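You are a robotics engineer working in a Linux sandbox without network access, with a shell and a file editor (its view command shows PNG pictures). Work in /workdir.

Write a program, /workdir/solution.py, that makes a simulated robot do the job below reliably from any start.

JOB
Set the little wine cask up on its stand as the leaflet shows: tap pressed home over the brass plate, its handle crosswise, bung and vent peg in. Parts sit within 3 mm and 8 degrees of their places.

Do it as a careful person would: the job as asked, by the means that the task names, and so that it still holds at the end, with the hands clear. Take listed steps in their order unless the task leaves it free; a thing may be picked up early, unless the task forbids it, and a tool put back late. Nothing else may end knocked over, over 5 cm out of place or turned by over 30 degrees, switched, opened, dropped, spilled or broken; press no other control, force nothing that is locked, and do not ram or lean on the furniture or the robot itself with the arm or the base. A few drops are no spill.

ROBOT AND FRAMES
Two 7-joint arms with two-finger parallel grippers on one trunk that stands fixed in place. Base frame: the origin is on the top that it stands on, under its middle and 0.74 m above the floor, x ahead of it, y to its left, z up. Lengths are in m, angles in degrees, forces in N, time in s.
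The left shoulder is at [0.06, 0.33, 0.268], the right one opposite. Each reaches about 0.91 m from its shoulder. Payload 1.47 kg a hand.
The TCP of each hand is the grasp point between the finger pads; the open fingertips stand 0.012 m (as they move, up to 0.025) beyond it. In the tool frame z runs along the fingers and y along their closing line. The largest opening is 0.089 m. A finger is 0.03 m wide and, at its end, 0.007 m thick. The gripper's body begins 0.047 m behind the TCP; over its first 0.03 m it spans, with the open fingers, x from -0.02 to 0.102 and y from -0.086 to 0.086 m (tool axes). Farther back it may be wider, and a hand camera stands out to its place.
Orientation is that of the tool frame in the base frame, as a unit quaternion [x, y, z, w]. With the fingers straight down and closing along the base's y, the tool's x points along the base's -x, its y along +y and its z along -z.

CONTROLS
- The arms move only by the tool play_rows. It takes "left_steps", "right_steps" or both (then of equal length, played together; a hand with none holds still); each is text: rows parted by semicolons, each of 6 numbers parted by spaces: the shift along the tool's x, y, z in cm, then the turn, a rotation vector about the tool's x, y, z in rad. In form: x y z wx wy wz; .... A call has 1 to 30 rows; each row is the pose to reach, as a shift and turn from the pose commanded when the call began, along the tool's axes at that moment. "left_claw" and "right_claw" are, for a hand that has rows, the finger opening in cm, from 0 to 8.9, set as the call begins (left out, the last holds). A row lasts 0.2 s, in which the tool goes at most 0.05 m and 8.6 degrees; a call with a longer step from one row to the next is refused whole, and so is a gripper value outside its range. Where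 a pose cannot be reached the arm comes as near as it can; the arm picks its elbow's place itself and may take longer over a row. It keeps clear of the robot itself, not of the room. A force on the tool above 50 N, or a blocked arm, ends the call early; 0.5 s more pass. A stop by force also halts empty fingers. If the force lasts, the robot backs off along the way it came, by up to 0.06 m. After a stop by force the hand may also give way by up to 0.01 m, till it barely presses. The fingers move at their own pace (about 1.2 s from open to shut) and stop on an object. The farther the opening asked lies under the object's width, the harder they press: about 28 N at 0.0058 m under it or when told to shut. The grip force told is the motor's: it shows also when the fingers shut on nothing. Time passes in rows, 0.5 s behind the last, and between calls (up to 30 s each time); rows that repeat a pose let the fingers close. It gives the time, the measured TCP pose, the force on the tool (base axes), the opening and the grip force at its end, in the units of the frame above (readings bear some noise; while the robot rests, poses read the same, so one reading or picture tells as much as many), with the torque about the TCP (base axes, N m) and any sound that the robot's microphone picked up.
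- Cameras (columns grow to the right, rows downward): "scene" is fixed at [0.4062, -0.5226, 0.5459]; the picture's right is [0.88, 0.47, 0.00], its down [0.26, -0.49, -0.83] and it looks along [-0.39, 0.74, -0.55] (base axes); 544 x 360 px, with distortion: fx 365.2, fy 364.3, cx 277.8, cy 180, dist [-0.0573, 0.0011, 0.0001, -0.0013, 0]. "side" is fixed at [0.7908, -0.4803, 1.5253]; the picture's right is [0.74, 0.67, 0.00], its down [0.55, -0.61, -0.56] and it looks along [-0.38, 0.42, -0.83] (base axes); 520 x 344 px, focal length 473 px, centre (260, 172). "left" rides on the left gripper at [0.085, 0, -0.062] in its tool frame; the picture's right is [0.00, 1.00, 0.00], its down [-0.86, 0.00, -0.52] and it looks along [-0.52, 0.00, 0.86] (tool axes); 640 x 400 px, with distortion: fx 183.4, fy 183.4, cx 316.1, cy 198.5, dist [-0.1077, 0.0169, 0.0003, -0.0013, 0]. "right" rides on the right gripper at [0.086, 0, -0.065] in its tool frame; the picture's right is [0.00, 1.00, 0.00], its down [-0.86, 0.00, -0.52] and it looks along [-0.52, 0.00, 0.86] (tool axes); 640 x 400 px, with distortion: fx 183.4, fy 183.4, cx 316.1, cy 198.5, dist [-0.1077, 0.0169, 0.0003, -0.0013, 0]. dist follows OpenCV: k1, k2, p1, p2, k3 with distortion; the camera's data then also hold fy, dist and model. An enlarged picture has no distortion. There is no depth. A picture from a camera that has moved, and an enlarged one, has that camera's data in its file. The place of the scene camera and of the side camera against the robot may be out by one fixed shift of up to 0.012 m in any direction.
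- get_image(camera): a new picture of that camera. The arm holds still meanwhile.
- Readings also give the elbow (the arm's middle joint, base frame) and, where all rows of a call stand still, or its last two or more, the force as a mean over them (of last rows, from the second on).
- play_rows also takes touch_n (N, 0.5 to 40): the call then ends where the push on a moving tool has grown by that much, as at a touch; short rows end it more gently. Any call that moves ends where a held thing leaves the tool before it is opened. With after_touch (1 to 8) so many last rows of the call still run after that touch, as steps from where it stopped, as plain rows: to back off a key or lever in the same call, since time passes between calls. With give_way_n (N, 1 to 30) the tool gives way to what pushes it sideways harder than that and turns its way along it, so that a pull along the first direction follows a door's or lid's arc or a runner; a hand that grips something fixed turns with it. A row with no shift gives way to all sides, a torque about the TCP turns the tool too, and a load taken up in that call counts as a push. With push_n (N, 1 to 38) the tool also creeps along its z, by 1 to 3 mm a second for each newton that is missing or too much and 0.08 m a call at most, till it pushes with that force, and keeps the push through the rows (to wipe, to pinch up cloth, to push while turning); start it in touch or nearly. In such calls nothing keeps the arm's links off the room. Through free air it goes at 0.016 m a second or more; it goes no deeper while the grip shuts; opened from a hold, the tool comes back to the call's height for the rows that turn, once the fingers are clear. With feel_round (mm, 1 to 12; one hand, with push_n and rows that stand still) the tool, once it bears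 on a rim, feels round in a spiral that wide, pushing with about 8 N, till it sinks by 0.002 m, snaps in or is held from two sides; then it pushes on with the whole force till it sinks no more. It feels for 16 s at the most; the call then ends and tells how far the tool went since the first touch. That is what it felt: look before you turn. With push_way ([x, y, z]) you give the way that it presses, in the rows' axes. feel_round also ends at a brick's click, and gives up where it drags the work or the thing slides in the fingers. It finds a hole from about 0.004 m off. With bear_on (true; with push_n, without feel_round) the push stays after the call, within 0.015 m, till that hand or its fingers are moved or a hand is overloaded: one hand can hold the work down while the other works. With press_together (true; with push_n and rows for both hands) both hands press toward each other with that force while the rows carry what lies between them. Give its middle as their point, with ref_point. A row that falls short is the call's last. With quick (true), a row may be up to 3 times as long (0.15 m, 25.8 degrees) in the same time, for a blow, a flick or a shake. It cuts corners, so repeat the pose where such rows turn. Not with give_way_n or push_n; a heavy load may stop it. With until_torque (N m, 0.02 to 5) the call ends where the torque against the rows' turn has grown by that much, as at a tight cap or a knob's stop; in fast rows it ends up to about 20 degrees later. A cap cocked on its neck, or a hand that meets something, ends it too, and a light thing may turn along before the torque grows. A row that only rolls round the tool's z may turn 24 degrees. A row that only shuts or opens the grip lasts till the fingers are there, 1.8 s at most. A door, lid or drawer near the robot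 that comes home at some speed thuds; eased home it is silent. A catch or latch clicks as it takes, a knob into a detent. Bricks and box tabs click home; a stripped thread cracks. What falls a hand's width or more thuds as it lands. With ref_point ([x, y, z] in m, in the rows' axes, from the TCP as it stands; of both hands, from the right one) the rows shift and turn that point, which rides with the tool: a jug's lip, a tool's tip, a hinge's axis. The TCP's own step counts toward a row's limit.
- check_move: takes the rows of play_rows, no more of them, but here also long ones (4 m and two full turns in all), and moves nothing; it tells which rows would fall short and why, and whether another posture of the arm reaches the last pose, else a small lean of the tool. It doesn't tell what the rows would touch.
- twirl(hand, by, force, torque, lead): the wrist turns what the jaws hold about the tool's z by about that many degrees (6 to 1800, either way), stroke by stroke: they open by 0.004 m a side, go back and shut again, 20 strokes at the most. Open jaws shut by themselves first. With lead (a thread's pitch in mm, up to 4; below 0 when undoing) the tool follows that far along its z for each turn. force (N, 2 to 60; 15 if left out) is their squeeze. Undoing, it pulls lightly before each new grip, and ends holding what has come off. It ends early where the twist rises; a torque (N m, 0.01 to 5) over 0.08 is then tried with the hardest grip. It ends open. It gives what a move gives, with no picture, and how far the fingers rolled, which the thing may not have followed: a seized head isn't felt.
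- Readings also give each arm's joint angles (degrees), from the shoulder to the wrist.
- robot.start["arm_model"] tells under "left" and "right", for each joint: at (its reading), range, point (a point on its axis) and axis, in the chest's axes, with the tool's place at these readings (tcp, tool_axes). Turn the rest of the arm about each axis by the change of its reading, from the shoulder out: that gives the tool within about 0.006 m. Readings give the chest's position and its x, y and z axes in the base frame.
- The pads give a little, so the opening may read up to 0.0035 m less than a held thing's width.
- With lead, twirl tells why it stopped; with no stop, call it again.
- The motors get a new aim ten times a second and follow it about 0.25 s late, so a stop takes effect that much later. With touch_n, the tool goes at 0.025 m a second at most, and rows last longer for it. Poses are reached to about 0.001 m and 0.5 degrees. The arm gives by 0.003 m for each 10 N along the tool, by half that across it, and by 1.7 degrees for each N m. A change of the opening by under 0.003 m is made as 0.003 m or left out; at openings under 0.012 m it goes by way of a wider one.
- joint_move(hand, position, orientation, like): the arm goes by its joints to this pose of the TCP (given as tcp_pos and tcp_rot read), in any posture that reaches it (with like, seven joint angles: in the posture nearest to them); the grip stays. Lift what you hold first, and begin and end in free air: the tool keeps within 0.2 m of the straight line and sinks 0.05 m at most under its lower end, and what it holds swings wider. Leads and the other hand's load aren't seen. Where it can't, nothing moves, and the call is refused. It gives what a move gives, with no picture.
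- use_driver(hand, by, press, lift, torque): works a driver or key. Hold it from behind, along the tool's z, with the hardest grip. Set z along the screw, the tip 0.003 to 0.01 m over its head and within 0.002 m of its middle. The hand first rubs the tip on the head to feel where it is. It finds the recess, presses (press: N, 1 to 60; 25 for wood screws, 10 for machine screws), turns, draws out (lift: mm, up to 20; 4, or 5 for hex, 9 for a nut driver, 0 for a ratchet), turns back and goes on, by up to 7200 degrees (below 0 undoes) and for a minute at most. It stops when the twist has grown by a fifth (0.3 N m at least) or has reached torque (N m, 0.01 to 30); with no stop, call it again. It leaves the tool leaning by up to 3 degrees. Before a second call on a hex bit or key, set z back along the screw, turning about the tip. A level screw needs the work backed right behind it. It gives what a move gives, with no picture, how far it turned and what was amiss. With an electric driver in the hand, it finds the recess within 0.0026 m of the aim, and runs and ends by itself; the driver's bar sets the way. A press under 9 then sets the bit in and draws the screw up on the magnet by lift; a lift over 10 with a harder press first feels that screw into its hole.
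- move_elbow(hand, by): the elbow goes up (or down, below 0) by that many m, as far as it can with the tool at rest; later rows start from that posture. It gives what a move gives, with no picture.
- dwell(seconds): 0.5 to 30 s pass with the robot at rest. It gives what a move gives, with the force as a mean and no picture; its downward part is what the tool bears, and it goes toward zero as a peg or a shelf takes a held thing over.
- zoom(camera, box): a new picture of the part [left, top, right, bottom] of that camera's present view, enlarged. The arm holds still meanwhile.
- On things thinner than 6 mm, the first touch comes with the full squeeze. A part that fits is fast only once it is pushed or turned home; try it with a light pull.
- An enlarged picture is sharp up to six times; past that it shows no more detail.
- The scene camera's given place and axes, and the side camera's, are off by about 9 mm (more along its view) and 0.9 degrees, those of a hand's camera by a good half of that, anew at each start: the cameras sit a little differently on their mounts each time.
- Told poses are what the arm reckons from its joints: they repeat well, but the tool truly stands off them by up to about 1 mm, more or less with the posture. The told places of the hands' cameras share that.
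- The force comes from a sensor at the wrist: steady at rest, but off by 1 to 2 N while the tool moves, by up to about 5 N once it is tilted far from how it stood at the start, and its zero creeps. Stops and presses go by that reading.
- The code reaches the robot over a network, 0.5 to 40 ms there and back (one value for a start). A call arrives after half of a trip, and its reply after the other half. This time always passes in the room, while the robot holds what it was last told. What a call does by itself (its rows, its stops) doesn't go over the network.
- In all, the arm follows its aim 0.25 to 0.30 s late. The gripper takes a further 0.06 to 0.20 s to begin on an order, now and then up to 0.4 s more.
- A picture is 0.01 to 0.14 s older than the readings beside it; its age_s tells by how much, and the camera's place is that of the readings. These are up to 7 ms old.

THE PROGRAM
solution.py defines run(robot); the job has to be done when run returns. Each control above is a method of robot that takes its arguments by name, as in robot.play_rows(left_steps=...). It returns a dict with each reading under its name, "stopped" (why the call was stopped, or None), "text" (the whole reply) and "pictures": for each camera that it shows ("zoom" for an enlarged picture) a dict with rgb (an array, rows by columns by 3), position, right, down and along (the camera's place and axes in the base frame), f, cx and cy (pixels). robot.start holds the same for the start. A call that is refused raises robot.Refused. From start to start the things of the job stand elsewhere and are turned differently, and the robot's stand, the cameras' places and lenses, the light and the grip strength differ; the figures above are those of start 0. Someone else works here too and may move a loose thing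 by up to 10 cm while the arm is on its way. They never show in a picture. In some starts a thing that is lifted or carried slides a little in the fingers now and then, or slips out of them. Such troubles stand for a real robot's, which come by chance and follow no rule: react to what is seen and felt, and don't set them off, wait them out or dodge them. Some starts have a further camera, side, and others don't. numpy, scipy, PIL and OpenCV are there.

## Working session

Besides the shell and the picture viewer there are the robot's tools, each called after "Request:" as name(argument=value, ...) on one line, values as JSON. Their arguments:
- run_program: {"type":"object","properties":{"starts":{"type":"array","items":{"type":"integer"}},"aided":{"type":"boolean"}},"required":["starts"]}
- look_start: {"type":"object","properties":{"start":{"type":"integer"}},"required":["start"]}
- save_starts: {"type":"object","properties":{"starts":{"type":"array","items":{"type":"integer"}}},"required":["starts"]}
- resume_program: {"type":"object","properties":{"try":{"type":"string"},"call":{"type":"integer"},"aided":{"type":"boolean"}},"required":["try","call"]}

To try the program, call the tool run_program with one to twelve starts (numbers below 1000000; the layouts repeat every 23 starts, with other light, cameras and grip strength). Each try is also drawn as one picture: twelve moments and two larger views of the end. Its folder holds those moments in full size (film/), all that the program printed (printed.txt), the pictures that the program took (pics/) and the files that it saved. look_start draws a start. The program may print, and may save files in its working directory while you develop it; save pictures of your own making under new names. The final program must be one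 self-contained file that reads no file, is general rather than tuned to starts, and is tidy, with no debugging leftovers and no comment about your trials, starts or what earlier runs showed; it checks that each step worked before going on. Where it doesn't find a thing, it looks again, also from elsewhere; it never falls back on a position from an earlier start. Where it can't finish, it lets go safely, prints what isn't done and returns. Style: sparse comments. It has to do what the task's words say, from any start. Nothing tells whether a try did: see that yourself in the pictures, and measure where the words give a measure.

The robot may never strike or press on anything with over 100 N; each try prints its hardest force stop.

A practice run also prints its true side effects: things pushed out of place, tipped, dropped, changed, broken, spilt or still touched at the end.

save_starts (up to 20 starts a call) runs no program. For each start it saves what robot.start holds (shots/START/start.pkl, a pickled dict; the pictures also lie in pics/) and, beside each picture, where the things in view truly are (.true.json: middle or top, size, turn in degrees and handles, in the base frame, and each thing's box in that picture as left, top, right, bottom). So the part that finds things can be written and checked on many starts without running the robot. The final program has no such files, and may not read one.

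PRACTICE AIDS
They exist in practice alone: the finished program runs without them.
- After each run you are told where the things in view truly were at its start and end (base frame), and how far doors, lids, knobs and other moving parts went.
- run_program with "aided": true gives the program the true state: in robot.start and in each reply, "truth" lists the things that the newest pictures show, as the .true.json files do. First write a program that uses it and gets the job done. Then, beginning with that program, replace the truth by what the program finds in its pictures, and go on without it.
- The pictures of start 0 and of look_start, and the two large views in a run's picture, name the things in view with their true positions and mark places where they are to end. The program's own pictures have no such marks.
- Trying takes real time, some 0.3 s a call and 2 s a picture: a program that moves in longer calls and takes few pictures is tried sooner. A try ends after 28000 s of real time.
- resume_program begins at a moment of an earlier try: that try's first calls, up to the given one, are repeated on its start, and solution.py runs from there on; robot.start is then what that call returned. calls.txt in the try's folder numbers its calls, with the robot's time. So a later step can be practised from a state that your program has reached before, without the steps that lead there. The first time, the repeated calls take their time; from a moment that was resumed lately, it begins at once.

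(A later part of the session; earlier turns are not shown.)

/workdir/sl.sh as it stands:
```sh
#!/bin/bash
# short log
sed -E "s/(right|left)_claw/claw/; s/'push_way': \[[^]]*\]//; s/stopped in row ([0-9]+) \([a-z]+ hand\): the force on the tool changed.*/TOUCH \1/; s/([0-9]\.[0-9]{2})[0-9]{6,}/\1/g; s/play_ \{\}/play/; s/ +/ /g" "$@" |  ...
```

Request:
run_program(starts=[0,1,2,3,4,5])

```text
start 0: the program ran to its end; ended at 465 s after 378 calls; force stops 0; side effects: none; picture: runs/020_start0/film.png
truly, at the start (base frame, m): cask stand base middle [0.208, 0.118, 0.01], turned 80.0 degrees; cask saddle middle [0.16, -0.12, 0.034], turned 90.0 degrees; cask saddle middle [0.09, -0.12, 0.034], turned 90.0 degrees; notched rail middle [0.278, -0.101, 0.01], turned 78.0 degrees; little wine cask middle [0.01, 0.15, 0.07], turned 180.0 degrees; tap handle middle [0.175, 0.42, 0.02], turned -180.0 degrees; wooden bung middle [0.175, 0.475, 0.018], turned 90.0 degrees; vent peg middle [0.175, 0.525, 0.019], turned 90.0 degrees; brass tap middle [0.175, 0.345, 0.022], turned -180.0 degrees
truly, at the end (base frame, m): cask stand base middle [0.209, 0.118, 0.01], turned 80.0 degrees; cask saddle middle [0.212, 0.134, 0.039], turned 170.0 degrees; cask saddle middle [0.198, 0.054, 0.039], turned 170.0 degrees; notched rail middle [0.204, 0.094, 0.037], turned 80.0 degrees; little wine cask middle [0.204, 0.09, 0.115], turned 170.0 degrees; tap handle middle [0.221, 0.185, 0.096], turned 170.0 degrees; wooden bung middle [0.205, 0.09, 0.155], turned 79.0 degrees; vent peg middle [0.205, 0.091, 0.168], turned 80.0 degrees; brass tap middle [0.217, 0.165, 0.073], turned 170.0 degrees
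vent peg in: the left arm refused: it found no way there; nothing moved

start 1: the program ran to its end; ended at 251 s after 183 calls; force stops 0; side effects: none; picture: runs/020_start1/film.png
truly, at the start (base frame, m): cask stand base middle [0.199, 0.127, 0.01], turned 115.0 degrees; cask saddle middle [0.16, -0.12, 0.034], turned 90.0 degrees; cask saddle middle [0.09, -0.12, 0.034], turned 90.0 degrees; notched rail middle [0.242, -0.106, 0.01], turned 80.0 degrees; little wine cask middle [0.01, 0.15, 0.07], turned 180.0 degrees; tap handle middle [0.175, 0.42, 0.02], turned -180.0 degrees; wooden bung middle [0.175, 0.475, 0.018], turned 90.0 degrees; vent peg middle [0.175, 0.525, 0.019], turned 90.0 degrees; brass tap middle [0.175, 0.345, 0.022], turned -180.0 degrees
truly, at the end (base frame, m): cask stand base middle [0.226, 0.13, 0.01], turned 115.0 degrees; cask saddle middle [0.219, 0.143, 0.039], turned -155.0 degrees; cask saddle middle [0.253, 0.071, 0.039], turned -154.0 degrees; notched rail middle [0.236, 0.107, 0.037], turned 116.0 degrees; little wine cask middle [0.235, 0.107, 0.116], turned -155.0 degrees; tap handle middle [0.175, 0.42, 0.02], turned -180.0 degrees; wooden bung middle [0.175, 0.475, 0.018], turned 90.0 degrees; vent peg middle [0.175, 0.525, 0.019], turned 90.0 degrees; brass tap middle [0.175, 0.345, 0.022], turned -180.0 degrees
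front saddle in its slot: the saddle left the fingers
tap pressed home: the left arm refused: it found no way there; nothing moved
tap pressed home: the left arm refused: it found no way there; nothing moved
tap pressed home: the left arm refused: it found no way there; nothing moved
Not done: tap pressed home; cask in the middle; handle in the tap; bung in; vent peg in

start 2: the program ran to its end; ended at 431 s after 318 calls; force stops 0; side effects: none; picture: runs/020_start2/film.png
truly, at the start (base frame, m): cask stand base middle [0.239, 0.109, 0.01], turned 117.0 degrees; cask saddle middle [0.21, -0.12, 0.034], turned 90.0 degrees; cask saddle middle [0.14, -0.12, 0.034], turned 90.0 degrees; notched rail middle [0.263, -0.13, 0.01], turned 102.0 degrees; little wine cask middle [0.06, 0.15, 0.07], turned -180.0 degrees; tap handle middle [0.225, 0.42, 0.02], turned -180.0 degrees; wooden bung middle [0.225, 0.475, 0.018], turned 90.0 degrees; vent peg middle [0.225, 0.525, 0.019], turned 90.0 degrees; brass tap middle [0.225, 0.345, 0.022], turned -180.0 degrees
truly, at the end (base frame, m): cask stand base middle [0.239, 0.109, 0.01], turned 117.0 degrees; cask saddle middle [0.232, 0.123, 0.039], turned -153.0 degrees; cask saddle middle [0.268, 0.05, 0.039], turned -153.0 degrees; notched rail middle [0.251, 0.087, 0.037], turned 117.0 degrees; little wine cask middle [0.25, 0.086, 0.116], turned -154.0 degrees; tap handle middle [0.208, 0.172, 0.098], turned -154.0 degrees; wooden bung middle [0.251, 0.086, 0.155], turned 116.0 degrees; vent peg middle [0.251, 0.086, 0.168], turned 116.0 degrees; brass tap middle [0.216, 0.154, 0.075], turned -154.0 degrees

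start 3: the program ran to its end; ended at 370 s after 261 calls; force stops 0; side effects: tcask tap is still touched; picture: runs/020_start3/film.png
truly, at the start (base frame, m): cask stand base middle [0.241, 0.168, 0.01], turned 62.0 degrees; cask saddle middle [0.21, -0.12, 0.034], turned 90.0 degrees; cask saddle middle [0.14, -0.12, 0.034], turned 90.0 degrees; notched rail middle [0.262, -0.074, 0.01], turned 85.0 degrees; little wine cask middle [0.06, 0.15, 0.07], turned -180.0 degrees; tap handle middle [0.225, 0.42, 0.02], turned -180.0 degrees; wooden bung middle [0.225, 0.475, 0.018], turned 90.0 degrees; vent peg middle [0.225, 0.525, 0.019], turned 90.0 degrees; brass tap middle [0.225, 0.345, 0.022], turned -180.0 degrees
truly, at the end (base frame, m): cask stand base middle [0.241, 0.168, 0.01], turned 62.0 degrees; cask saddle middle [0.248, 0.182, 0.039], turned 152.0 degrees; cask saddle middle [0.21, 0.111, 0.039], turned 152.0 degrees; notched rail middle [0.23, 0.146, 0.037], turned 62.0 degrees; little wine cask middle [0.226, 0.14, 0.116], turned 152.0 degrees; tap handle middle [0.225, 0.42, 0.02], turned -180.0 degrees; wooden bung middle [0.225, 0.475, 0.018], turned 90.0 degrees; vent peg middle [0.225, 0.525, 0.019], turned 90.0 degrees; brass tap middle [0.302, 0.578, 0.211], turned -177.0 degrees
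tap pressed home: the tap did not enter its hole
tap pressed home: the tap did not enter its hole
tap pressed home: the tap did not enter its hole
Not done: tap pressed home; cask in the middle; handle in the tap; bung in; vent peg in

start 4: the program crashed; ended at 40 s after 28 calls; force stops 0; side effects: none; picture: runs/020_start4/film.png
truly, at the start (base frame, m): cask stand base middle [0.174, 0.126, 0.01], turned 83.0 degrees; cask saddle middle [0.16, -0.12, 0.034], turned 90.0 degrees; cask saddle middle [0.09, -0.12, 0.034], turned 90.0 degrees; notched rail middle [0.221, -0.121, 0.01], turned 82.0 degrees; little wine cask middle [0.01, 0.15, 0.07], turned 180.0 degrees; tap handle middle [0.175, 0.42, 0.02], turned -180.0 degrees; wooden bung middle [0.175, 0.475, 0.018], turned 90.0 degrees; vent peg middle [0.175, 0.525, 0.019], turned 90.0 degrees; brass tap middle [0.175, 0.345, 0.022], turned -180.0 degrees
truly, at the end (base frame, m): cask stand base middle [0.174, 0.126, 0.01], turned 83.0 degrees; cask saddle middle [0.16, -0.12, 0.034], turned 90.0 degrees; cask saddle middle [0.09, -0.12, 0.034], turned 90.0 degrees; notched rail middle [0.221, -0.121, 0.01], turned 82.0 degrees; little wine cask middle [0.01, 0.15, 0.07], turned 180.0 degrees; tap handle middle [0.175, 0.42, 0.02], turned -180.0 degrees; wooden bung middle [0.175, 0.475, 0.018], turned 90.0 degrees; vent peg middle [0.175, 0.525, 0.019], turned 90.0 degrees; brass tap middle [0.175, 0.345, 0.022], turned -180.0 degrees; leaflet middle [-0.193, 0.208, 0.133], turned 100.0 degrees
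looking round: the left arm refused: it found no way there; nothing moved
looking round: the left arm refused: it found no way there; nothing moved
looking round: the left arm refused: it found no way there; nothing moved
Not done: looking round; front saddle in its slot; rear saddle in its slot; rail in the saddles; room at the tap's end; cask on the saddles; finding the fittings; tap pressed home; cask in the middle; handle in the tap; bung in; vent peg in
Traceback (most recent call last):
  File "solution.py", line 1225, in run
    job.park(arm)
    ~~~~~~~~^^^^^
  File "solution.py", line 834, in park
    self.go(arm, PARK[arm.side])
    ~~~~~~~^^^^^^^^^^^^^^^^^^^^^
  File "solution.py", line 820, in go
    arm.travel(raised(T, max(0, height - T[2, 3])))
    ~~~~~~~~~~^^^^^^^^^^^^^^^^^^^^^^^^^^^^^^^^^^^^^
  File "solution.py", line 665, in travel
    self.travel(shift(*-off) @ midway, splits - 1)
    ~~~~~~~~~~~^^^^^^^^^^^^^^^^^^^^^^^^^^^^^^^^^^^
  File "solution.py", line 665, in travel
    self.travel(shift(*-off) @ midway, splits - 1)
    ~~~~~~~~~~~^^^^^^^^^^^^^^^^^^^^^^^^^^^^^^^^^^^
  File "solution.py", line 667, in travel
    self.call("joint_move", hand=self.side, position=T[:3, 3].tolist(), like=goal.tolist(),
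    ~~~~~~~~~^^^^^^^^^^^^^^^^^^^^^^^^^^^^^^^^^^^^^^^^^^^^^^^^^^^^^^^^^^^^^^^^^^^^^^^^^^^^^^
  File "solution.py", line 1240, in _logged
    r = _call(self, control, **args)
  File "solution.py", line 621, in call
    raise Trouble(f"the {self.side} arm refused: {refusal}") from None
<run_path>.Trouble: the left arm refused: it found no way there; nothing moved

start 5: the program ran to its end; ended at 409 s after 315 calls; force stops 0; side effects: none; picture: runs/020_start5/film.png
truly, at the start (base frame, m): cask stand base middle [0.228, 0.136, 0.01], turned 78.0 degrees; cask saddle middle [0.21, -0.12, 0.034], turned 90.0 degrees; cask saddle middle [0.14, -0.12, 0.034], turned 90.0 degrees; notched rail middle [0.335, -0.137, 0.01], turned 78.0 degrees; little wine cask middle [0.06, 0.15, 0.07], turned 180.0 degrees; tap handle middle [0.225, 0.42, 0.02], turned -180.0 degrees; wooden bung middle [0.225, 0.475, 0.018], turned 90.0 degrees; vent peg middle [0.225, 0.525, 0.019], turned 90.0 degrees; brass tap middle [0.225, 0.345, 0.022], turned -180.0 degrees
truly, at the end (base frame, m): cask stand base middle [0.228, 0.136, 0.01], turned 78.0 degrees; cask saddle middle [0.231, 0.151, 0.039], turned 168.0 degrees; cask saddle middle [0.214, 0.072, 0.039], turned 168.0 degrees; notched rail middle [0.222, 0.112, 0.037], turned 78.0 degrees; little wine cask middle [0.222, 0.111, 0.115], turned 168.0 degrees; tap handle middle [0.243, 0.205, 0.097], turned 168.0 degrees; wooden bung middle [0.223, 0.11, 0.155], turned 78.0 degrees; vent peg middle [0.223, 0.11, 0.168], turned 78.0 degrees; brass tap middle [0.237, 0.185, 0.074], turned 168.0 degrees
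```

```bash
cd /workdir; ls runs/020_start0 | grep -v "^fit\|^state"; ls runs/020_start0/film runs/020_start0/pics | head -30; ./sl.sh runs/020_start1/log.txt | sed -n '/>> set_on_base saddle/,/>> lower/p' | cut -c1-180 | head -50
```

```text
calls.txt
film
film.png
log.txt
pics
printed.txt
solution.py
runs/020_start0/film:
00_0s.png
01_22s.png
02_46s.png
03_65s.png
04_103s.png
05_134s.png
06_171s.png
07_214s.png
08_267s.png
09_315s.png
10_390s.png
11_465s.png

runs/020_start0/pics:
000_left.json
000_left.png
000_right.json
000_right.png
000_scene.json
000_scene.png
000_side.json
000_side.png
006_right.json
006_right.png
008_zoom.json
008_zoom.png
011_zoom.json
011_zoom.png
013_zoom.json
>> set_on_base saddle #27
>> take saddle #27
 #28 t=50.0 r play_ {'claw': 3.2} (160.1 0.3 219.6 | yaw -0.11 tilt 179.77) F [-0.2 -0.4 0.1] M [ 0.07 -0.02 0. ] op 32.0/0N 
>> locate saddle #28
 #29 t=52.4 r joint {} (160.9 -119.6 111.8 | yaw -89.70 tilt 167.90) F [ 0. -0.4 -0.1] M [0.05 0. 0. ] op 32.0/0N [ 46. -31. 23. 162. 8. 58. 150.]
 fit021 saddle views [30] (160.2 -120.1 -0.1 | yaw -89.89 tilt 0.08) m 0.86 moved [0.37 -0.42 -0.16 | 0.01 -0.05 -0.24]
 #31 t=53.5 r play (160.4 -120.1 76.4 | yaw -89.61 tilt 167.83) F [ 0. -0.4 0.1] M [0.07 0. 0. ] op 32.0/0N 
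 #32 t=55.8 r play_ {'touch_n': 5} (160.2 -120.4 42.3 | yaw -89.61 tilt 167.83) F [0.1 0.1 0.9] M [0.01 0.02 0. ] op 32.0/0N TOUCH 7
 #33 t=57.4 r play_ {'claw': 0} (160.2 -120.2 42.6 | yaw -90.09 tilt 167.91) F [-0.6 0.3 1.5] M [ 0.04 -0.03 0.02] op 12.0/28N 
 #34 t=59.7 r play (160.3 -120.2 67.7 | yaw -90.09 tilt 167.91) F [-0.4 -0.2 -0.4] M [ 0.03 -0.05 0.01] op 12.0/28N 
 EXC #35 right play_rows (159.8 -120.6 130.7 | yaw -90.10 tilt 167.99) the saddle left the fingers | stopped in row 4 (right hand): the held thing left the tool; the commanded pose
!! set_on_base the saddle left the fingers
== after set_on_base saddle #35
>> set_on_base saddle #35
>> take saddle #35
 #36 t=62.5 r play_ {'claw': 3.2} (159.9 -120.5 130.6 | yaw -90.09 tilt 168.07) F [-0.4 -0.1 -0.2] M [ 0.01 -0.07 0.01] op 32.0/0N 
>> locate saddle #36
 #37 t=63.5 r joint {} (160.0 -120.2 200.0 | yaw -90.10 tilt 168.15) F [-0.3 -0.3 0. ] M [ 0.05 -0.05 0.02] op 32.0/0N [ 47. -40. 19. 153. 6. 76. 149.]
 fit022 saddle views [38] (160.5 -117.9 88.0 | yaw -88.05 tilt 0.19) m 0.45 moved [-2.60 0.52 0.00 | 0.02 -0.02 2.01]
 fit023 saddle views [38] (160.9 -122.4 88.2 | yaw -88.33 tilt 0.44) m 0.46 moved [1.96 0.94 0.23 | 0.25 -0.12 1.74]
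 #39 t=66.3 r joint {} (140.4 -120.4 230.1 | yaw 0.11 tilt 179.89) F [-0.1 -0.2 0.3] M [ 0.04 -0.01 0. ] op 32.0/0N [ 54. -54. 12. 157. 10. 77. 59.]
 fit024 saddle views [40] (160.1 -118.0 -0.0 | yaw 89.98 tilt 0.01) m 0.84 moved [-0.05 -0.14 -0.02 | -0.01 -0.00 -2.12]
 fit025 saddle views [40] (240.5 -110.3 0.0 | yaw 79.73 tilt 0.12) m 0.62 moved [-2.21 -0.98 0.00 | -0.12 -0.02 0.78]
 fit026 saddle views [40] (237.5 -127.7 -0.0 | yaw 79.99 tilt 0.10) m 0.50 moved [0.32 -0.01 -0.01 | -0.10 0.00 1.04]
 fit027 saddle views [40] (244.1 -91.0 -0.0 | yaw 79.24 tilt 0.09) m 0.50 moved [-0.17 -1.69 -0.01 | -0.09 -0.00 0.29]
 #41 t=69.2 r joint {} (160.5 -118.4 112.0 | yaw -90.16 tilt 167.82) F [ 0. -0.1 -0.2] M [ 0. -0.01 0.01] op 32.0/0N [ 46. -30. 23. 162. 8. 58. 151.]
 fit028 saddle views [42] (159.9 -118.4 -0.0 | yaw -90.13 tilt 0.02) m 0.90 moved [0.35 -0.18 0.02 | 0.00 -0.02 -0.11]
 #43 t=70.3 r play (159.7 -118.7 77.2 | yaw -89.99 tilt 167.90) F [ 0. -0.1 0.3] M [0.01 0. 0. ] op 32.0/0N 
 #44 t=72.6 r play_ {'touch_n': 5} (160.3 -118.4 42.5 | yaw -89.98 tilt 167.98) F [ 0.3 -0.1 1. ] M [ 0.06 0.02 -0.01] op 32.0/0N TOUCH 7
 #45 t=74.2 r play_ {'claw': 0} (160.4 -118.3 42.9 | yaw -90.00 tilt 167.98) F [ 0.2 -0.3 1.8] M [ 0.05 -0.06 0. ] op 12.0/28N 
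 #46 t=76.5 r play (159.7 -118.2 67.5 | yaw -89.98 tilt 167.98) F [-0.4 -0.4 -0.3] M [ 0.07 -0.07 0.01] op 12.0/28N 
 #47 t=77.8 r play (159.4 -118.1 131.6 | yaw -89.98 tilt 167.98) F [-0.5 -0.3 -0.4] M [ 0.04 -0.08 0.02] op 12.0/28N 
 #48 t=80.2 r joint {} (193.3 141.3 130.6 | yaw 25.18 tilt 167.91) F [-0.3 -0.5 -0.4] M [ 0.09 -0.05 0.02] op 12.0/28N [ 51. 8. 26. 128. -20. 39. 67.]
 #49 t=81.2 r play (193.0 141.3 97.4 | yaw 25.08 tilt 168.00) F [-0.2 -0.4 -0.3] M [ 0.06 -0.02 0.01] op 12.0/28N 
 fit029 saddle views [50] (192.5 141.0 54.2 | yaw 24.99 tilt 0.40) m 0.90 moved [-0.67 -0.05 -0.33 | -0.29 -0.31 -0.10]
 fit030 base views [51] (199.4 127.0 -0.0 | yaw 114.84 tilt 0.08) m 0.85 moved [-0.44 0.63 -0.01 | -0.02 -0.07 -0.25]
>> lower saddle #51
>> set_on_base saddle #61
>> take saddle #61
>> locate saddle #61
 #62 t=95.4 r joint {} (90.3 -120.7 117.4 | yaw -89.53 tilt 168.06) F [-0.4 -0.3 -0.1] M [ 0.04 -0.06 0.01] op 31.5/0N [ 65. -36. 20. 165. 10. 62. 163.]
 #63 t=96.2 r play (90.8 -120.5 112.4 | yaw -89.37 tilt 168.06) F [ 0.1 -0.1 0. ] M [0.01 0.02 0. ] op 31.5/0N 
 fit034 saddle views [64] (90.0 -120.3 -0.1 | yaw -89.82 tilt 0.08) m 0.89 moved [0.07 -0.57 -0.15 | 0.01 -0.05 -0.18]
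 #65 t=97.2 r play (89.7 -120.6 76.4 | yaw -89.84 tilt 167.90) F [-0.2 -0.2 0.3] M [ 0.04 -0.03 0.01] op 31.5/0N 
 #66 t=99.8 r play_ {'touch_n': 5} (89.7 -120.2 42.5 | yaw -89.94 tilt 168.07) F [-0.2 -0.3 1. ] M [0.05 0.01 0.01] op 31.5/0N TOUCH 8
 #67 t=101.3 r play_ {'claw': 0} (89.7 -119.9 42.9 | yaw -89.93 tilt 168.07) F [-0.6 0.1 1.6] M [0.11 0.02 0.02] op 12.0/28N 
 #68 t=103.7 r play (90.1 -120.4 67.3 | yaw -89.93 tilt 167.99) F [ 0.3 -0.4 0. ] M [ 0.08 0.04 -0.02] op 12.0/28N 
 #69 t=105.0 r play (90.1 -120.7 136.2 | yaw -89.93 tilt 167.99) F [-0.4 0.1 -0.3] M [ 0. -0.05 0.01] op 12.0/28N 
 #70 t=108.0 r joint {} (226.6 68.5 136.1 | yaw 24.73 tilt 167.97) F [-0.2 -0.6 -0.3] M [ 0.1 -0.05 0.01] op 12.0/28N [ 29. -6. 41. 141. -8. 35. 51.]
 #71 t=108.9 r play (226.4 68.1 97.2 | yaw 24.59 tilt 167.97) F [-0.3 -0.5 -0.5] M [ 0.09 -0.05 0.01] op 12.0/28N 
```

```bash
cd /workdir; for s in 0 1 4; do echo START $s; ./sl.sh runs/020_start$s/log.txt | grep -B4 -m1 "refused" | cut -c1-200; done; for s in 0 2 5; do echo START $s; grep -E "^== after|HEARD" runs/020_start$s/log.txt | cut -c1-420; done
```

```text
START 0
>> take handle #188
 #189 t=269.5 l play_ {'claw': 4.19} (217.9 178.9 175.1 | yaw 80.43 tilt 179.89) F [-0.2 0.7 0.4] M [-0.1 -0.03 0. ] op 41.8/0N 
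>> locate handle #189
 #190 t=270.6 l play (218.0 178.7 223.9 | yaw 80.43 tilt 179.74) F [-0.3 1. 0.3] M [-0.16 -0.05 0. ] op 41.8/0N 
 EXC #190 left joint_move (218.0 178.7 223.9 | yaw 80.43 tilt 179.74) the left arm refused: it found no way there; nothing moved | None snap
START 1
 #155 t=208.8 r play (273.7 27.1 100.6 | yaw -64.57 tilt 169.78) F [ 0. -0.5 0.4] M [ 0.07 -0.03 -0.01] op 64.9/0N 
>> insert_tap #155
 #156 t=210.7 l play_ {'claw': 2.9} (194.9 444.7 160.1 | yaw 60.16 tilt 179.84) F [ 0.1 -0.5 0.1] M [ 0.07 0.02 -0.01] op 28.3/0N 
 #157 t=212.1 l play (194.7 445.1 224.4 | yaw 60.26 tilt 179.84) F [ 0. -0.5 0.1] M [ 0.07 0.01 -0.01] op 28.3/0N 
 EXC #157 left joint_move (194.7 445.1 224.4 | yaw 60.26 tilt 179.84) the left arm refused: it found no way there; nothing moved | None 
START 4
 fit011 base views [22] (175.6 133.7 11.6 | yaw 83.04 tilt 0.07) m 0.83 moved [8.71 -1.15 11.57 | -0.06 -0.04 -0.33]
 #23 t=39.9 l joint {} (134.7 164.6 159.9 | yaw -45.18 tilt 179.89) F [-0.2 0.2 0. ] M [-0.02 -0.03 0. ] op 88.8/0N [ 110. -28. -32. 151. 162. -54. -134.]
 fit012 base views [24] (181.6 128.7 11.5 | yaw 83.03 tilt 0.16) m 0.84 moved [4.43 -7.68 11.51 | -0.08 -0.13 -0.34]
 mount [7.40 -3.14 11.46 | 0.06 -0.18 -0.10] (174.9 126.2 0.0 | yaw 83.07 tilt 0.00) misfit 0.21
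 EXC #24 left joint_move (134.7 164.6 159.9 | yaw -45.18 tilt 179.89) the left arm refused: it found no way there; nothing moved | None 
START 0
== after survey  #28
== after set_on_base saddle #51 saddle [0.42 -0.29 -0.06 | -0.09 -0.08 -0.13]
== after set_on_base saddle #74 saddle [0.39 0.06 -0.01 | 0.05 -0.06 -0.17]
== after set_on_base rail #98 rail [-1.29 1.03 -0.62 | 0.29 0.37 0.24]
== after make_room  #98 saddle [0.42 -0.29 -0.06 | -0.09 -0.08 -0.13] saddle [0.39 0.06 -0.01 | 0.05 -0.06 -0.17] rail [-1.29 1.03 -0.62 | 0.29 0.37 0.24]
== after set_on_base cask #123 cask [-0.01 -0.16 0.17 | 0.05 -0.13 0.16]
== after find_tray  #127 saddle [0.42 -0.29 -0.06 | -0.09 -0.08 -0.13] saddle [0.39 0.06 -0.01 | 0.05 -0.06 -0.17] rail [-1.29 1.03 -0.62 | 0.29 0.37 0.24] cask [-0.01 -0.16 0.17 | 0.05 -0.13 0.16]
      HEARD snap
== after set_tap  #175 saddle [0.42 -0.29 -0.06 | -0.09 -0.08 -0.13] saddle [0.39 0.06 -0.01 | 0.05 -0.06 -0.17] rail [-1.29 1.03 -0.62 | 0.29 0.37 0.24] cask [-1.70 -0.96 -0.33 | -0.02 -0.02 0.15] tap [0.25 0.29 -0.02 | 0.43 0.77 0.08]
== after centre_cask  #183 saddle [0.42 -0.29 -0.06 | -0.09 -0.08 -0.13] saddle [0.39 0.06 -0.01 | 0.05 -0.06 -0.17] rail [-1.29 1.03 -0.62 | 0.29 0.37 0.24] cask [-1.35 -0.12 -0.00 | 0.13 0.43 0.20] tap [0.25 0.29 -0.02 | 0.43 0.77 0.08]
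== after set_handle  #229 saddle [0.42 -0.29 -0.06 | -0.09 -0.08 -0.13] saddle [0.39 0.06 -0.01 | 0.05 -0.06 -0.17] rail [-1.29 1.03 -0.62 | 0.29 0.37 0.24] cask [-1.44 -1.12 -0.08 | 0.13 0.69 0.15] tap [0.02 0.01 0.16 | 0.21 0.20 -0.05] handle [-0.02 -0.07 -0.18 | 0.00 0.10 0.04]
== after set_plug bung #324 bung [-1.21 -1.39 0.63 | 0.12 -0.56 0.00]
== after set_plug vent peg #342
== after set_plug vent peg #368 vent peg [-0.14 -0.13 0.26 | 0.11 -0.02 0.00]
START 2
== after survey  #28
== after set_on_base saddle #56 saddle [-0.05 -0.23 0.39 | -0.23 -0.41 0.10]
== after set_on_base saddle #79 saddle [0.26 -0.55 0.55 | -0.32 -0.33 0.20]
== after set_on_base rail #111 rail [-0.17 0.51 -0.43 | -0.39 0.24 0.00]
== after make_room  #111 saddle [-0.05 -0.23 0.39 | -0.23 -0.41 0.10] saddle [0.26 -0.55 0.55 | -0.32 -0.33 0.20] rail [-0.17 0.51 -0.43 | -0.39 0.24 0.00]
== after set_on_base cask #136 cask [0.39 -0.04 -0.26 | 0.01 -0.06 0.03]
== after find_tray  #140 saddle [-0.05 -0.23 0.39 | -0.23 -0.41 0.10] saddle [0.26 -0.55 0.55 | -0.32 -0.33 0.20] rail [-0.17 0.51 -0.43 | -0.39 0.24 0.00] cask [0.39 -0.04 -0.26 | 0.01 -0.06 0.03]
      HEARD snap
== after set_tap  #189 saddle [-0.05 -0.23 0.39 | -0.23 -0.41 0.10] saddle [0.26 -0.55 0.55 | -0.32 -0.33 0.20] rail [-0.17 0.51 -0.43 | -0.39 0.24 0.00] cask [-0.74 -0.22 -0.99 | -0.80 -0.06 0.01] tap [0.35 -0.62 0.15 | 0.65 0.28 -0.29]
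== after centre_cask  #197 saddle [-0.05 -0.23 0.39 | -0.23 -0.41 0.10] saddle [0.26 -0.55 0.55 | -0.32 -0.33 0.20] rail [-0.17 0.51 -0.43 | -0.39 0.24 0.00] cask [-0.27 -0.59 0.07 | -0.06 0.12 -0.03] tap [0.35 -0.62 0.15 | 0.65 0.28 -0.29]
== after set_handle  #234 saddle [-0.05 -0.23 0.39 | -0.23 -0.41 0.10] saddle [0.26 -0.55 0.55 | -0.32 -0.33 0.20] rail [-0.17 0.51 -0.43 | -0.39 0.24 0.00] cask [-0.19 0.04 -0.60 | -0.06 0.11 -0.48] tap [0.01 -0.51 0.34 | 0.07 0.03 -0.20] handle [-0.15 -0.44 -0.19 | 0.13 0.17 -0.78]
== after set_plug bung #277 bung [-0.42 0.36 0.48 | 0.04 -0.14 0.00]
== after set_plug vent peg #316 vent peg [0.03 0.12 -0.62 | -0.04 -0.01 0.00]
START 5
== after survey  #27
== after set_on_base saddle #53 saddle [0.20 0.02 -0.04 | -0.18 0.21 -0.06]
== after set_on_base saddle #79 saddle [-0.24 0.06 0.12 | 0.12 0.16 0.20]
== after set_on_base rail #107 rail [-1.27 -0.18 -0.57 | -0.23 0.19 0.88]
== after make_room  #107 saddle [0.20 0.02 -0.04 | -0.18 0.21 -0.06] saddle [-0.24 0.06 0.12 | 0.12 0.16 0.20] rail [-1.27 -0.18 -0.57 | -0.23 0.19 0.88]
== after set_on_base cask #132 cask [0.39 0.11 -0.39 | -0.01 -0.21 -0.20]
== after find_tray  #136 saddle [0.20 0.02 -0.04 | -0.18 0.21 -0.06] saddle [-0.24 0.06 0.12 | 0.12 0.16 0.20] rail [-1.27 -0.18 -0.57 | -0.23 0.19 0.88] cask [0.39 0.11 -0.39 | -0.01 -0.21 -0.20]
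      HEARD snap
== after set_tap  #187 saddle [0.20 0.02 -0.04 | -0.18 0.21 -0.06] saddle [-0.24 0.06 0.12 | 0.12 0.16 0.20] rail [-1.27 -0.18 -0.57 | -0.23 0.19 0.88] cask [-0.20 0.57 -0.94 | 0.04 -0.21 -0.17] tap [0.45 -0.05 0.06 | 3.19 0.29 0.01]
== after centre_cask  #195 saddle [0.20 0.02 -0.04 | -0.18 0.21 -0.06] saddle [-0.24 0.06 0.12 | 0.12 0.16 0.20] rail [-1.27 -0.18 -0.57 | -0.23 0.19 0.88] cask [-0.78 0.25 -0.24 | 0.17 0.12 -0.16] tap [0.45 -0.05 0.06 | 3.19 0.29 0.01]
== after set_handle  #230 saddle [0.20 0.02 -0.04 | -0.18 0.21 -0.06] saddle [-0.24 0.06 0.12 | 0.12 0.16 0.20] rail [-1.27 -0.18 -0.57 | -0.23 0.19 0.88] cask [-0.09 0.40 -0.80 | 0.17 0.17 -0.13] tap [0.06 0.04 0.31 | 3.00 0.07 -0.06] handle [-0.04 0.01 -0.70 | -0.11 0.17 -0.66]
== after set_plug bung #274 bung [-0.46 -0.55 0.51 | -0.12 -0.13 -0.00]
== after set_plug vent peg #313 vent peg [-0.10 -0.01 -0.40 | -0.02 -0.01 0.00]
```

```bash
cd /workdir && wc -l dev/*.py && cat dev/p1_geo.py dev/p2_shapes.py
```

```text
    42 dev/base0.py
    76 dev/dbg.py
    26 dev/e1.py
    52 dev/e2.py
    49 dev/e3.py
     9 dev/e4.py
    20 dev/e5.py
    44 dev/e6.py
    15 dev/g1.py
    20 dev/g2.py
    12 dev/g3.py
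    18 dev/g4.py
    12 dev/g5.py
    10 dev/g6.py
    28 dev/g7.py
    40 dev/g8.py
    22 dev/g9.py
    38 dev/k2.py
     9 dev/k3.py
    14 dev/k4.py
    38 dev/kin.py
    46 dev/lib.py
   214 dev/p1_geo.py
   135 dev/p2_shapes.py
   232 dev/p3_vision.py
   136 dev/p4_arm.py
   508 dev/p5_job.py
    26 dev/plan0.py
    16 dev/res.py
    11 dev/t1.py
    19 dev/t2.py
    18 dev/t3.py
     8 dev/t4.py
    14 dev/t5.py
    96 dev/vis0.py
  2073 total
"""Sets the table cask up on its stand, in the leaflet's order.

Parts are found by fitting their edges to the hand cameras' pictures. The right hand builds the stand, lays the cask
on it and steadies it; the left hand fits tap, handle, bung and vent peg. Poses are 4x4 matrices in the base frame.
"""
from functools import partial
from itertools import chain, islice

import cv2
import numpy as np
from scipy.optimize import least_squares
from scipy.spatial import ConvexHull
from scipy.spatial.transform import Rotation

MM = 1e-3
X, Y, Z = np.eye(3)
inv, norm = np.linalg.inv, np.linalg.norm


class Trouble(Exception):
    """A step did not work."""


def shift(x=0.0, y=0.0, z=0.0):
    T = np.eye(4)
    T[:3, 3] = x, y, z
    return T


def turn(axis, degrees):
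    T = np.eye(4)
    T[:3, :3] = cv2.Rodrigues(np.asarray(axis, float) * np.radians(degrees))[0]
    return T


def frame(origin, axes):
    T = shift(*origin)
    T[:3, :3] = Rotation.from_matrix(np.array(axes).T).as_matrix()
    return T


def twist(v):
    return shift(*v[:3]) @ turn(v[3:], 180 / np.pi)


def untwist(T):
    return np.r_[T[:3, 3], Rotation.from_matrix(T[:3, :3]).as_rotvec()]


def flat(x, y, z, yaw):
    return shift(x, y, z) @ turn(Z, yaw)


def raised(T, height):
    return shift(0, 0, height) @ T


def hanging(point, yaw, lean=0.0):
    """Tool pose with the fingers down, the camera toward the bearing yaw and the wrist leaning that way too."""
    return flat(*point, yaw) @ turn(X, 180) @ turn(Y, -lean)


def bearing(T):
    return np.degrees(np.arctan2(T[1, 0], T[0, 0]))


def tilt(T):
    return np.degrees(np.arccos(np.clip(T[2, 2], -1, 1)))


def wrap(degrees, period=360):
    return (degrees + period / 2) % period - period / 2


def facing(T, yaw, period):
    """Of the poses that look alike every period degrees about their z, the one whose bearing is nearest to yaw."""
    return T @ turn(Z, period * np.round(wrap(yaw - bearing(T)) / period))


def apply(T, points):
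    return np.asarray(points) @ T[:3, :3].T + T[:3, 3]


def unit(v):
    return v / np.maximum(norm(v, axis=-1, keepdims=True), 1e-12)


def apart(A, B):
    """Distance and angle between two poses."""
    v = untwist(inv(A) @ B)
    return norm(v[:3]), np.degrees(norm(v[3:]))


def spread(x=0, y=0, z=0, roll=0, pitch=0, yaw=0):
    """Uncertainty of a pose along its own axes, given in mm and degrees."""
    return np.r_[np.array([x, y, z]) * MM, np.radians([roll, pitch, yaw])]


def across(axis):
    u = unit(np.cross(axis, Y if abs(axis[1]) < 0.9 else X))
    return u, np.cross(axis, u)


class Shape:
    """Edges, round surfaces and convex solids of a part; built in mm, kept in m."""

    def __init__(self, name, step):
        self.name, self.step = name, step
        self.points, self.ways = np.zeros((0, 3)), np.zeros((0, 3))
        self.corners, self.solids, self.cones = np.zeros((0, 3)), [], []

    def _add(self, points, ways):
        self.points = np.vstack([self.points, points * MM])
        self.ways = np.vstack([self.ways, ways])

    def _stations(self, length, least=1):
        n = max(least, round(length / self.step))
        return (np.arange(n)[:, None] + 0.5) / n

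    def line(self, a, b):
        a, b = np.array(a, float), np.array(b, float)
        t = self._stations(norm(b - a), 2)
        self._add(a + (0.04 + 0.92 * t) * (b - a), np.tile(unit(b - a), (len(t), 1)))

    def outline(self, points):
        for a, b in zip(points, points[1:] + points[:1]):
            self.line(a, b)

    def rect(self, x, y, z):
        self.outline([(x[0], y[0], z), (x[1], y[0], z), (x[1], y[1], z), (x[0], y[1], z)])

    def ring(self, centre, axis, radius):
        u, w = across(axis)
        a = 2 * np.pi * self._stations(2 * np.pi * radius, 10)
        self._add(np.array(centre) + radius * (np.cos(a) * u + np.sin(a) * w), np.cos(a) * w - np.sin(a) * u)

    def solid(self, points):
        points = np.array(points, float) * MM
        self.corners = np.vstack([self.corners, points])
        self.solids.append(np.unique(ConvexHull(points).equations.round(7), axis=0))

    def block(self, x, y, z):
        self.solid([(a, b, c) for a in x for b in y for c in z])

    def box(self, x, y, z, foot=True):
        self.block(x, y, z)
        for c in z if foot else z[1:]:
            self.rect(x, y, c)
        for a in x:
            for b in y:
                self.line((a, b, z[0]), (a, b, z[1]))

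    def rounded(self, x, y, z, radius):
        """A box with rounded edges, which show only as outlines."""
        ends = np.array([x, y, z]) + (radius, -radius)
        corners = np.array([(a, b, c) for a in ends[0] for b in ends[1] for c in ends[2]])
        for k, axis in enumerate((X, Y, Z)):
            t = self._stations(ends[k, 1] - ends[k, 0]) * (ends[k, 1] - ends[k, 0])
            for start in corners[corners[:, k] == ends[k, 0]]:
                self.cones.append(((start + t * axis) * MM, np.full_like(t, radius * MM), 0, axis))
        ways = unit(np.array([(a, b, c) for a in (-1, 0, 1) for b in (-1, 0, 1) for c in (-1, 0, 1)], float))
        self.solid((corners[:, None] + radius * ways).reshape(-1, 3))

    def plate(self, profile, half, pieces, smooth=()):
        """A profile in x and z, drawn out along y; pieces are its convex parts, smooth the x where it has no corner."""
        for y in (-half, half):
            self.outline([(x, y, z) for x, z in profile])
        for x, z in profile:
            if abs(x) not in smooth:
                self.line((x, -half, z), (x, half, z))
        for piece in pieces:
            self.solid([(x, y, z) for x, z in piece for y in (-half, half)])

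    def turned(self, origin, axis, profile, rings=None):
        """A convex body of revolution from (station, radius) pairs."""
        origin = np.array(origin, float)
        u, w = across(axis)
        for k in range(len(profile)) if rings is None else rings:
            self.ring(origin + profile[k][0] * axis, axis, profile[k][1])
        for (t0, r0), (t1, r1) in zip(profile, profile[1:]):
            s = self._stations(t1 - t0)
            self.cones.append(((origin + (t0 + s * (t1 - t0)) * axis) * MM, (r0 + s * (r1 - r0)) * MM,
                               (r1 - r0) / (t1 - t0), axis))
        self.solid([origin + t * axis + r * (np.cos(a) * u + np.sin(a) * w)
                    for t, r in profile for a in np.arange(16) * np.pi / 8])

    def edges(self, eye):
        """Edge points and their directions, with the outlines of round surfaces as seen from eye."""
        points, ways = [self.points], [self.ways]
        for centres, radii, slope, axis in self.cones:
            d = eye - centres
            height = d @ axis[:, None]
            out = d - height * axis
            cos = (radii + slope * height) / np.maximum(norm(out, axis=1, keepdims=True), 1e-9)
            ok = abs(cos[:, 0]) < 0.98
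            cos, out = cos[ok], unit(out[ok])
            for side in (-1, 1):
                radial = cos * out + side * np.sqrt(1 - cos ** 2) * np.cross(axis, out)
                points.append(centres[ok] + radii[ok] * radial)
                ways.append(unit(axis + slope * radial))
        return np.vstack(points), np.vstack(ways)

    def hides(self, eye, points, margin):
        """Which points lie behind the solids, grown by margin."""
        hidden = np.zeros(len(points), bool)
        rays = points - eye
        for planes in self.solids:
            start = planes[:, :3] @ eye + planes[:, 3] - margin
            rate = rays @ planes[:, :3].T
            t = -start / np.where(abs(rate) < 1e-12, 1e-12, rate)
            enter = np.where(rate <= -1e-12, t, 0).max(1)
            leave = np.where(rate > -1e-12, t, 1).min(1)
            hidden |= np.maximum(enter, 0) < np.minimum(leave, 1)
        return hidden


SLOTS = (-65, 15)


def make_base():
    s = Shape("base", 5)
    s.block((-110, 110), (-60, 60), (0, 20))
    s.rect((-110, 110), (-60, 60), 20)
    s.ring((75, 0, 20.5), Z, 25.8)
    s.step = 2.5
    for x in SLOTS:
        s.rect((x - 6.35, x + 6.35), (-25.4, 25.4), 20)
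    return s


def make_saddle():
    s = Shape("saddle", 2.5)
    horn = [(6.8, 49), (19.5, 52), (31, 58.7), (40.3, 68), (46, 68)]
    half = [(6.8, 29)] + horn + [(46, 15), (25, 15), (25, 0)]
    pieces = [[(-25, 0), (25, 0), (25, 29), (-25, 29)]]
    for side in (-1, 1):
        pieces += [[(side * a[0], 15), (side * a[0], a[1]), (side * b[0], b[1]), (side * (b[0] + 1e-3), 15)]
                   for a, b in zip(horn, horn[1:])]
        pieces.append([(side * 6.8, 15), (side * 6.8, 49), (side * 46, 58), (side * 46, 15)])
    s.plate(half + [(-x, z) for x, z in half[::-1]], 6, pieces, smooth=(19.5, 31))
    return s


def make_rail():
    s = Shape("rail", 3)
    half = [(58, 20), (58, 0), (46.7, 0), (46.7, 7.3), (33.3, 7.3), (33.3, 0)]
    s.plate(half + [(-x, z) for x, z in half[::-1]], 6, [[(-58, 7.3), (58, 7.3), (58, 20), (-58, 20)]])
    for x in ((-58, -46.7), (-33.3, 33.3), (46.7, 58)):
        s.block(x, (-6, 6), (0, 20))
    return s


def make_rack():
    s = Shape("rack", 4)
    for y in ((-54.5, -42.5), (-27.5, 27.5), (42.5, 54.5)):
        s.block((-49.7, 49.7), y, (0, 15))
        s.rect((-49.7, 49.7), y, 15)
        for x in (-40, 40):
            s.ring((x, sum(y) / 2, 17), Z, 3.1)
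    return s


def cask_radius(x):
    return 52 - 7.8 * (x / 70) ** 2


def make_cask():
    s = Shape("cask", 5)
    s.turned((0, 0, 0), X, [(x, cask_radius(x)) for x in np.linspace(-70, 70, 9)], rings=[])
    for hoop_edge in (20, 29.1, 58, 69.2):
        for side in (-1, 1):
            s.ring((side * hoop_edge, 0, 0), X, cask_radius(hoop_edge))
    s.step = 2
    for lug in ((-27, -22), (22, 27)):
        s.box(lug, (-10.6, 10.6), (51.5, 75), foot=False)
    s.ring((0, 0, 51.7), Z, 8.37)
    return s


def make_tray():
    s = Shape("tray", 5)
    s.block((-110, 110), (-22, 22), (0, 18))
    s.rect((-110, 110), (-22, 22), 18)
    return s


def make_tap():
    s = Shape("tap", 1.5)
    s.turned((0, 0, 0), Z, [(-9.1, 9), (12, 9)])
    s.ring((0, 0, 12), Z, 6.35)
    s.turned((0, 0, 0), Z, [(-29, 5), (-9.1, 5)], rings=[0])
    s.turned((0, 0, 0), -X, [(7, 7), (30, 7)], rings=[1])
    s.turned((0, 0, 0), -X, [(30, 7), (32, 9), (36, 9)], rings=[1, 2])
    s.turned((0, 0, 0), -X, [(36, 5.5), (47, 5.5), (49, 4.2)], rings=[2])
    return s


def make_handle():
    s = Shape("handle", 1.5)
    s.rounded((-4, 4), (-15, 15), (4, 20), 1.7)
    s.turned((0, 0, 0), Z, [(0, 7), (4, 7)])
    s.turned((0, 0, 0), Z, [(-16, 3.7), (-14.8, 4.7), (0, 4.7)], rings=[1])
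    return s


def make_bung():
    s = Shape("bung", 1.5)
    s.turned((0, 0, 0), Z, [(0, 13), (12, 13)])
    s.ring((0, 0, 12), Z, 4.15)
    s.turned((0, 0, 0), Z, [(-13, 7), (-11.5, 8), (0, 8)], rings=[0])
    return s


def make_peg():
    s = Shape("vent peg", 1.2)
    s.turned((0, 0, 0), Z, [(0, 5.9), (13, 6.5), (17, 4.5)], rings=[0, 2])
    s.turned((0, 0, 0), Z, [(-15, 1.8), (-14, 2.5), (0, 2.5)], rings=[1])
    return s


def make_head():
    s = Shape("cask head", 4)
    s.ring((70, 0, 0), X, 44.3)
    s.ring((70, 0, 0), X, 38)
    s.step = 0.7
    s.ring((60, 0, -20), X, 5.85)
    s.corners = s.points
    return s


def fingertip(opening):
    """How far the fingertips stand beyond the TCP; the linkage swings them forward as they close."""
    return np.sqrt(0.055 ** 2 - (opening / 2 - 0.0089) ** 2) - 0.030


def make_gripper(opening):
    s = Shape("gripper", 5)
    w, tip = opening / 2 / MM, fingertip(opening) / MM
    for side in (-1, 1):
        s.solid([(x, side * y, z) for x in (-15.5, 15.5)
                 for y, z in ((w, tip), (w + 8, tip), (w, tip - 42), (w + 16, tip - 42))])
        s.solid([(x, side * y, z) for x in (-19, 19)
                 for y, z in ((w + 4, tip - 40), (w + 26, tip - 36), (w + 45, tip - 62), (10, -70), (60, -70))])
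    s.block((-40, 39), (-60, 60), (-200, -46))
    return s


BASE, SADDLE, RAIL, RACK, CASK, TRAY = make_base(), make_saddle(), make_rail(), make_rack(), make_cask(), make_tray()
HEAD, TAP, HANDLE, BUNG, PEG = make_head(), make_tap(), make_handle(), make_bung(), make_peg()
```

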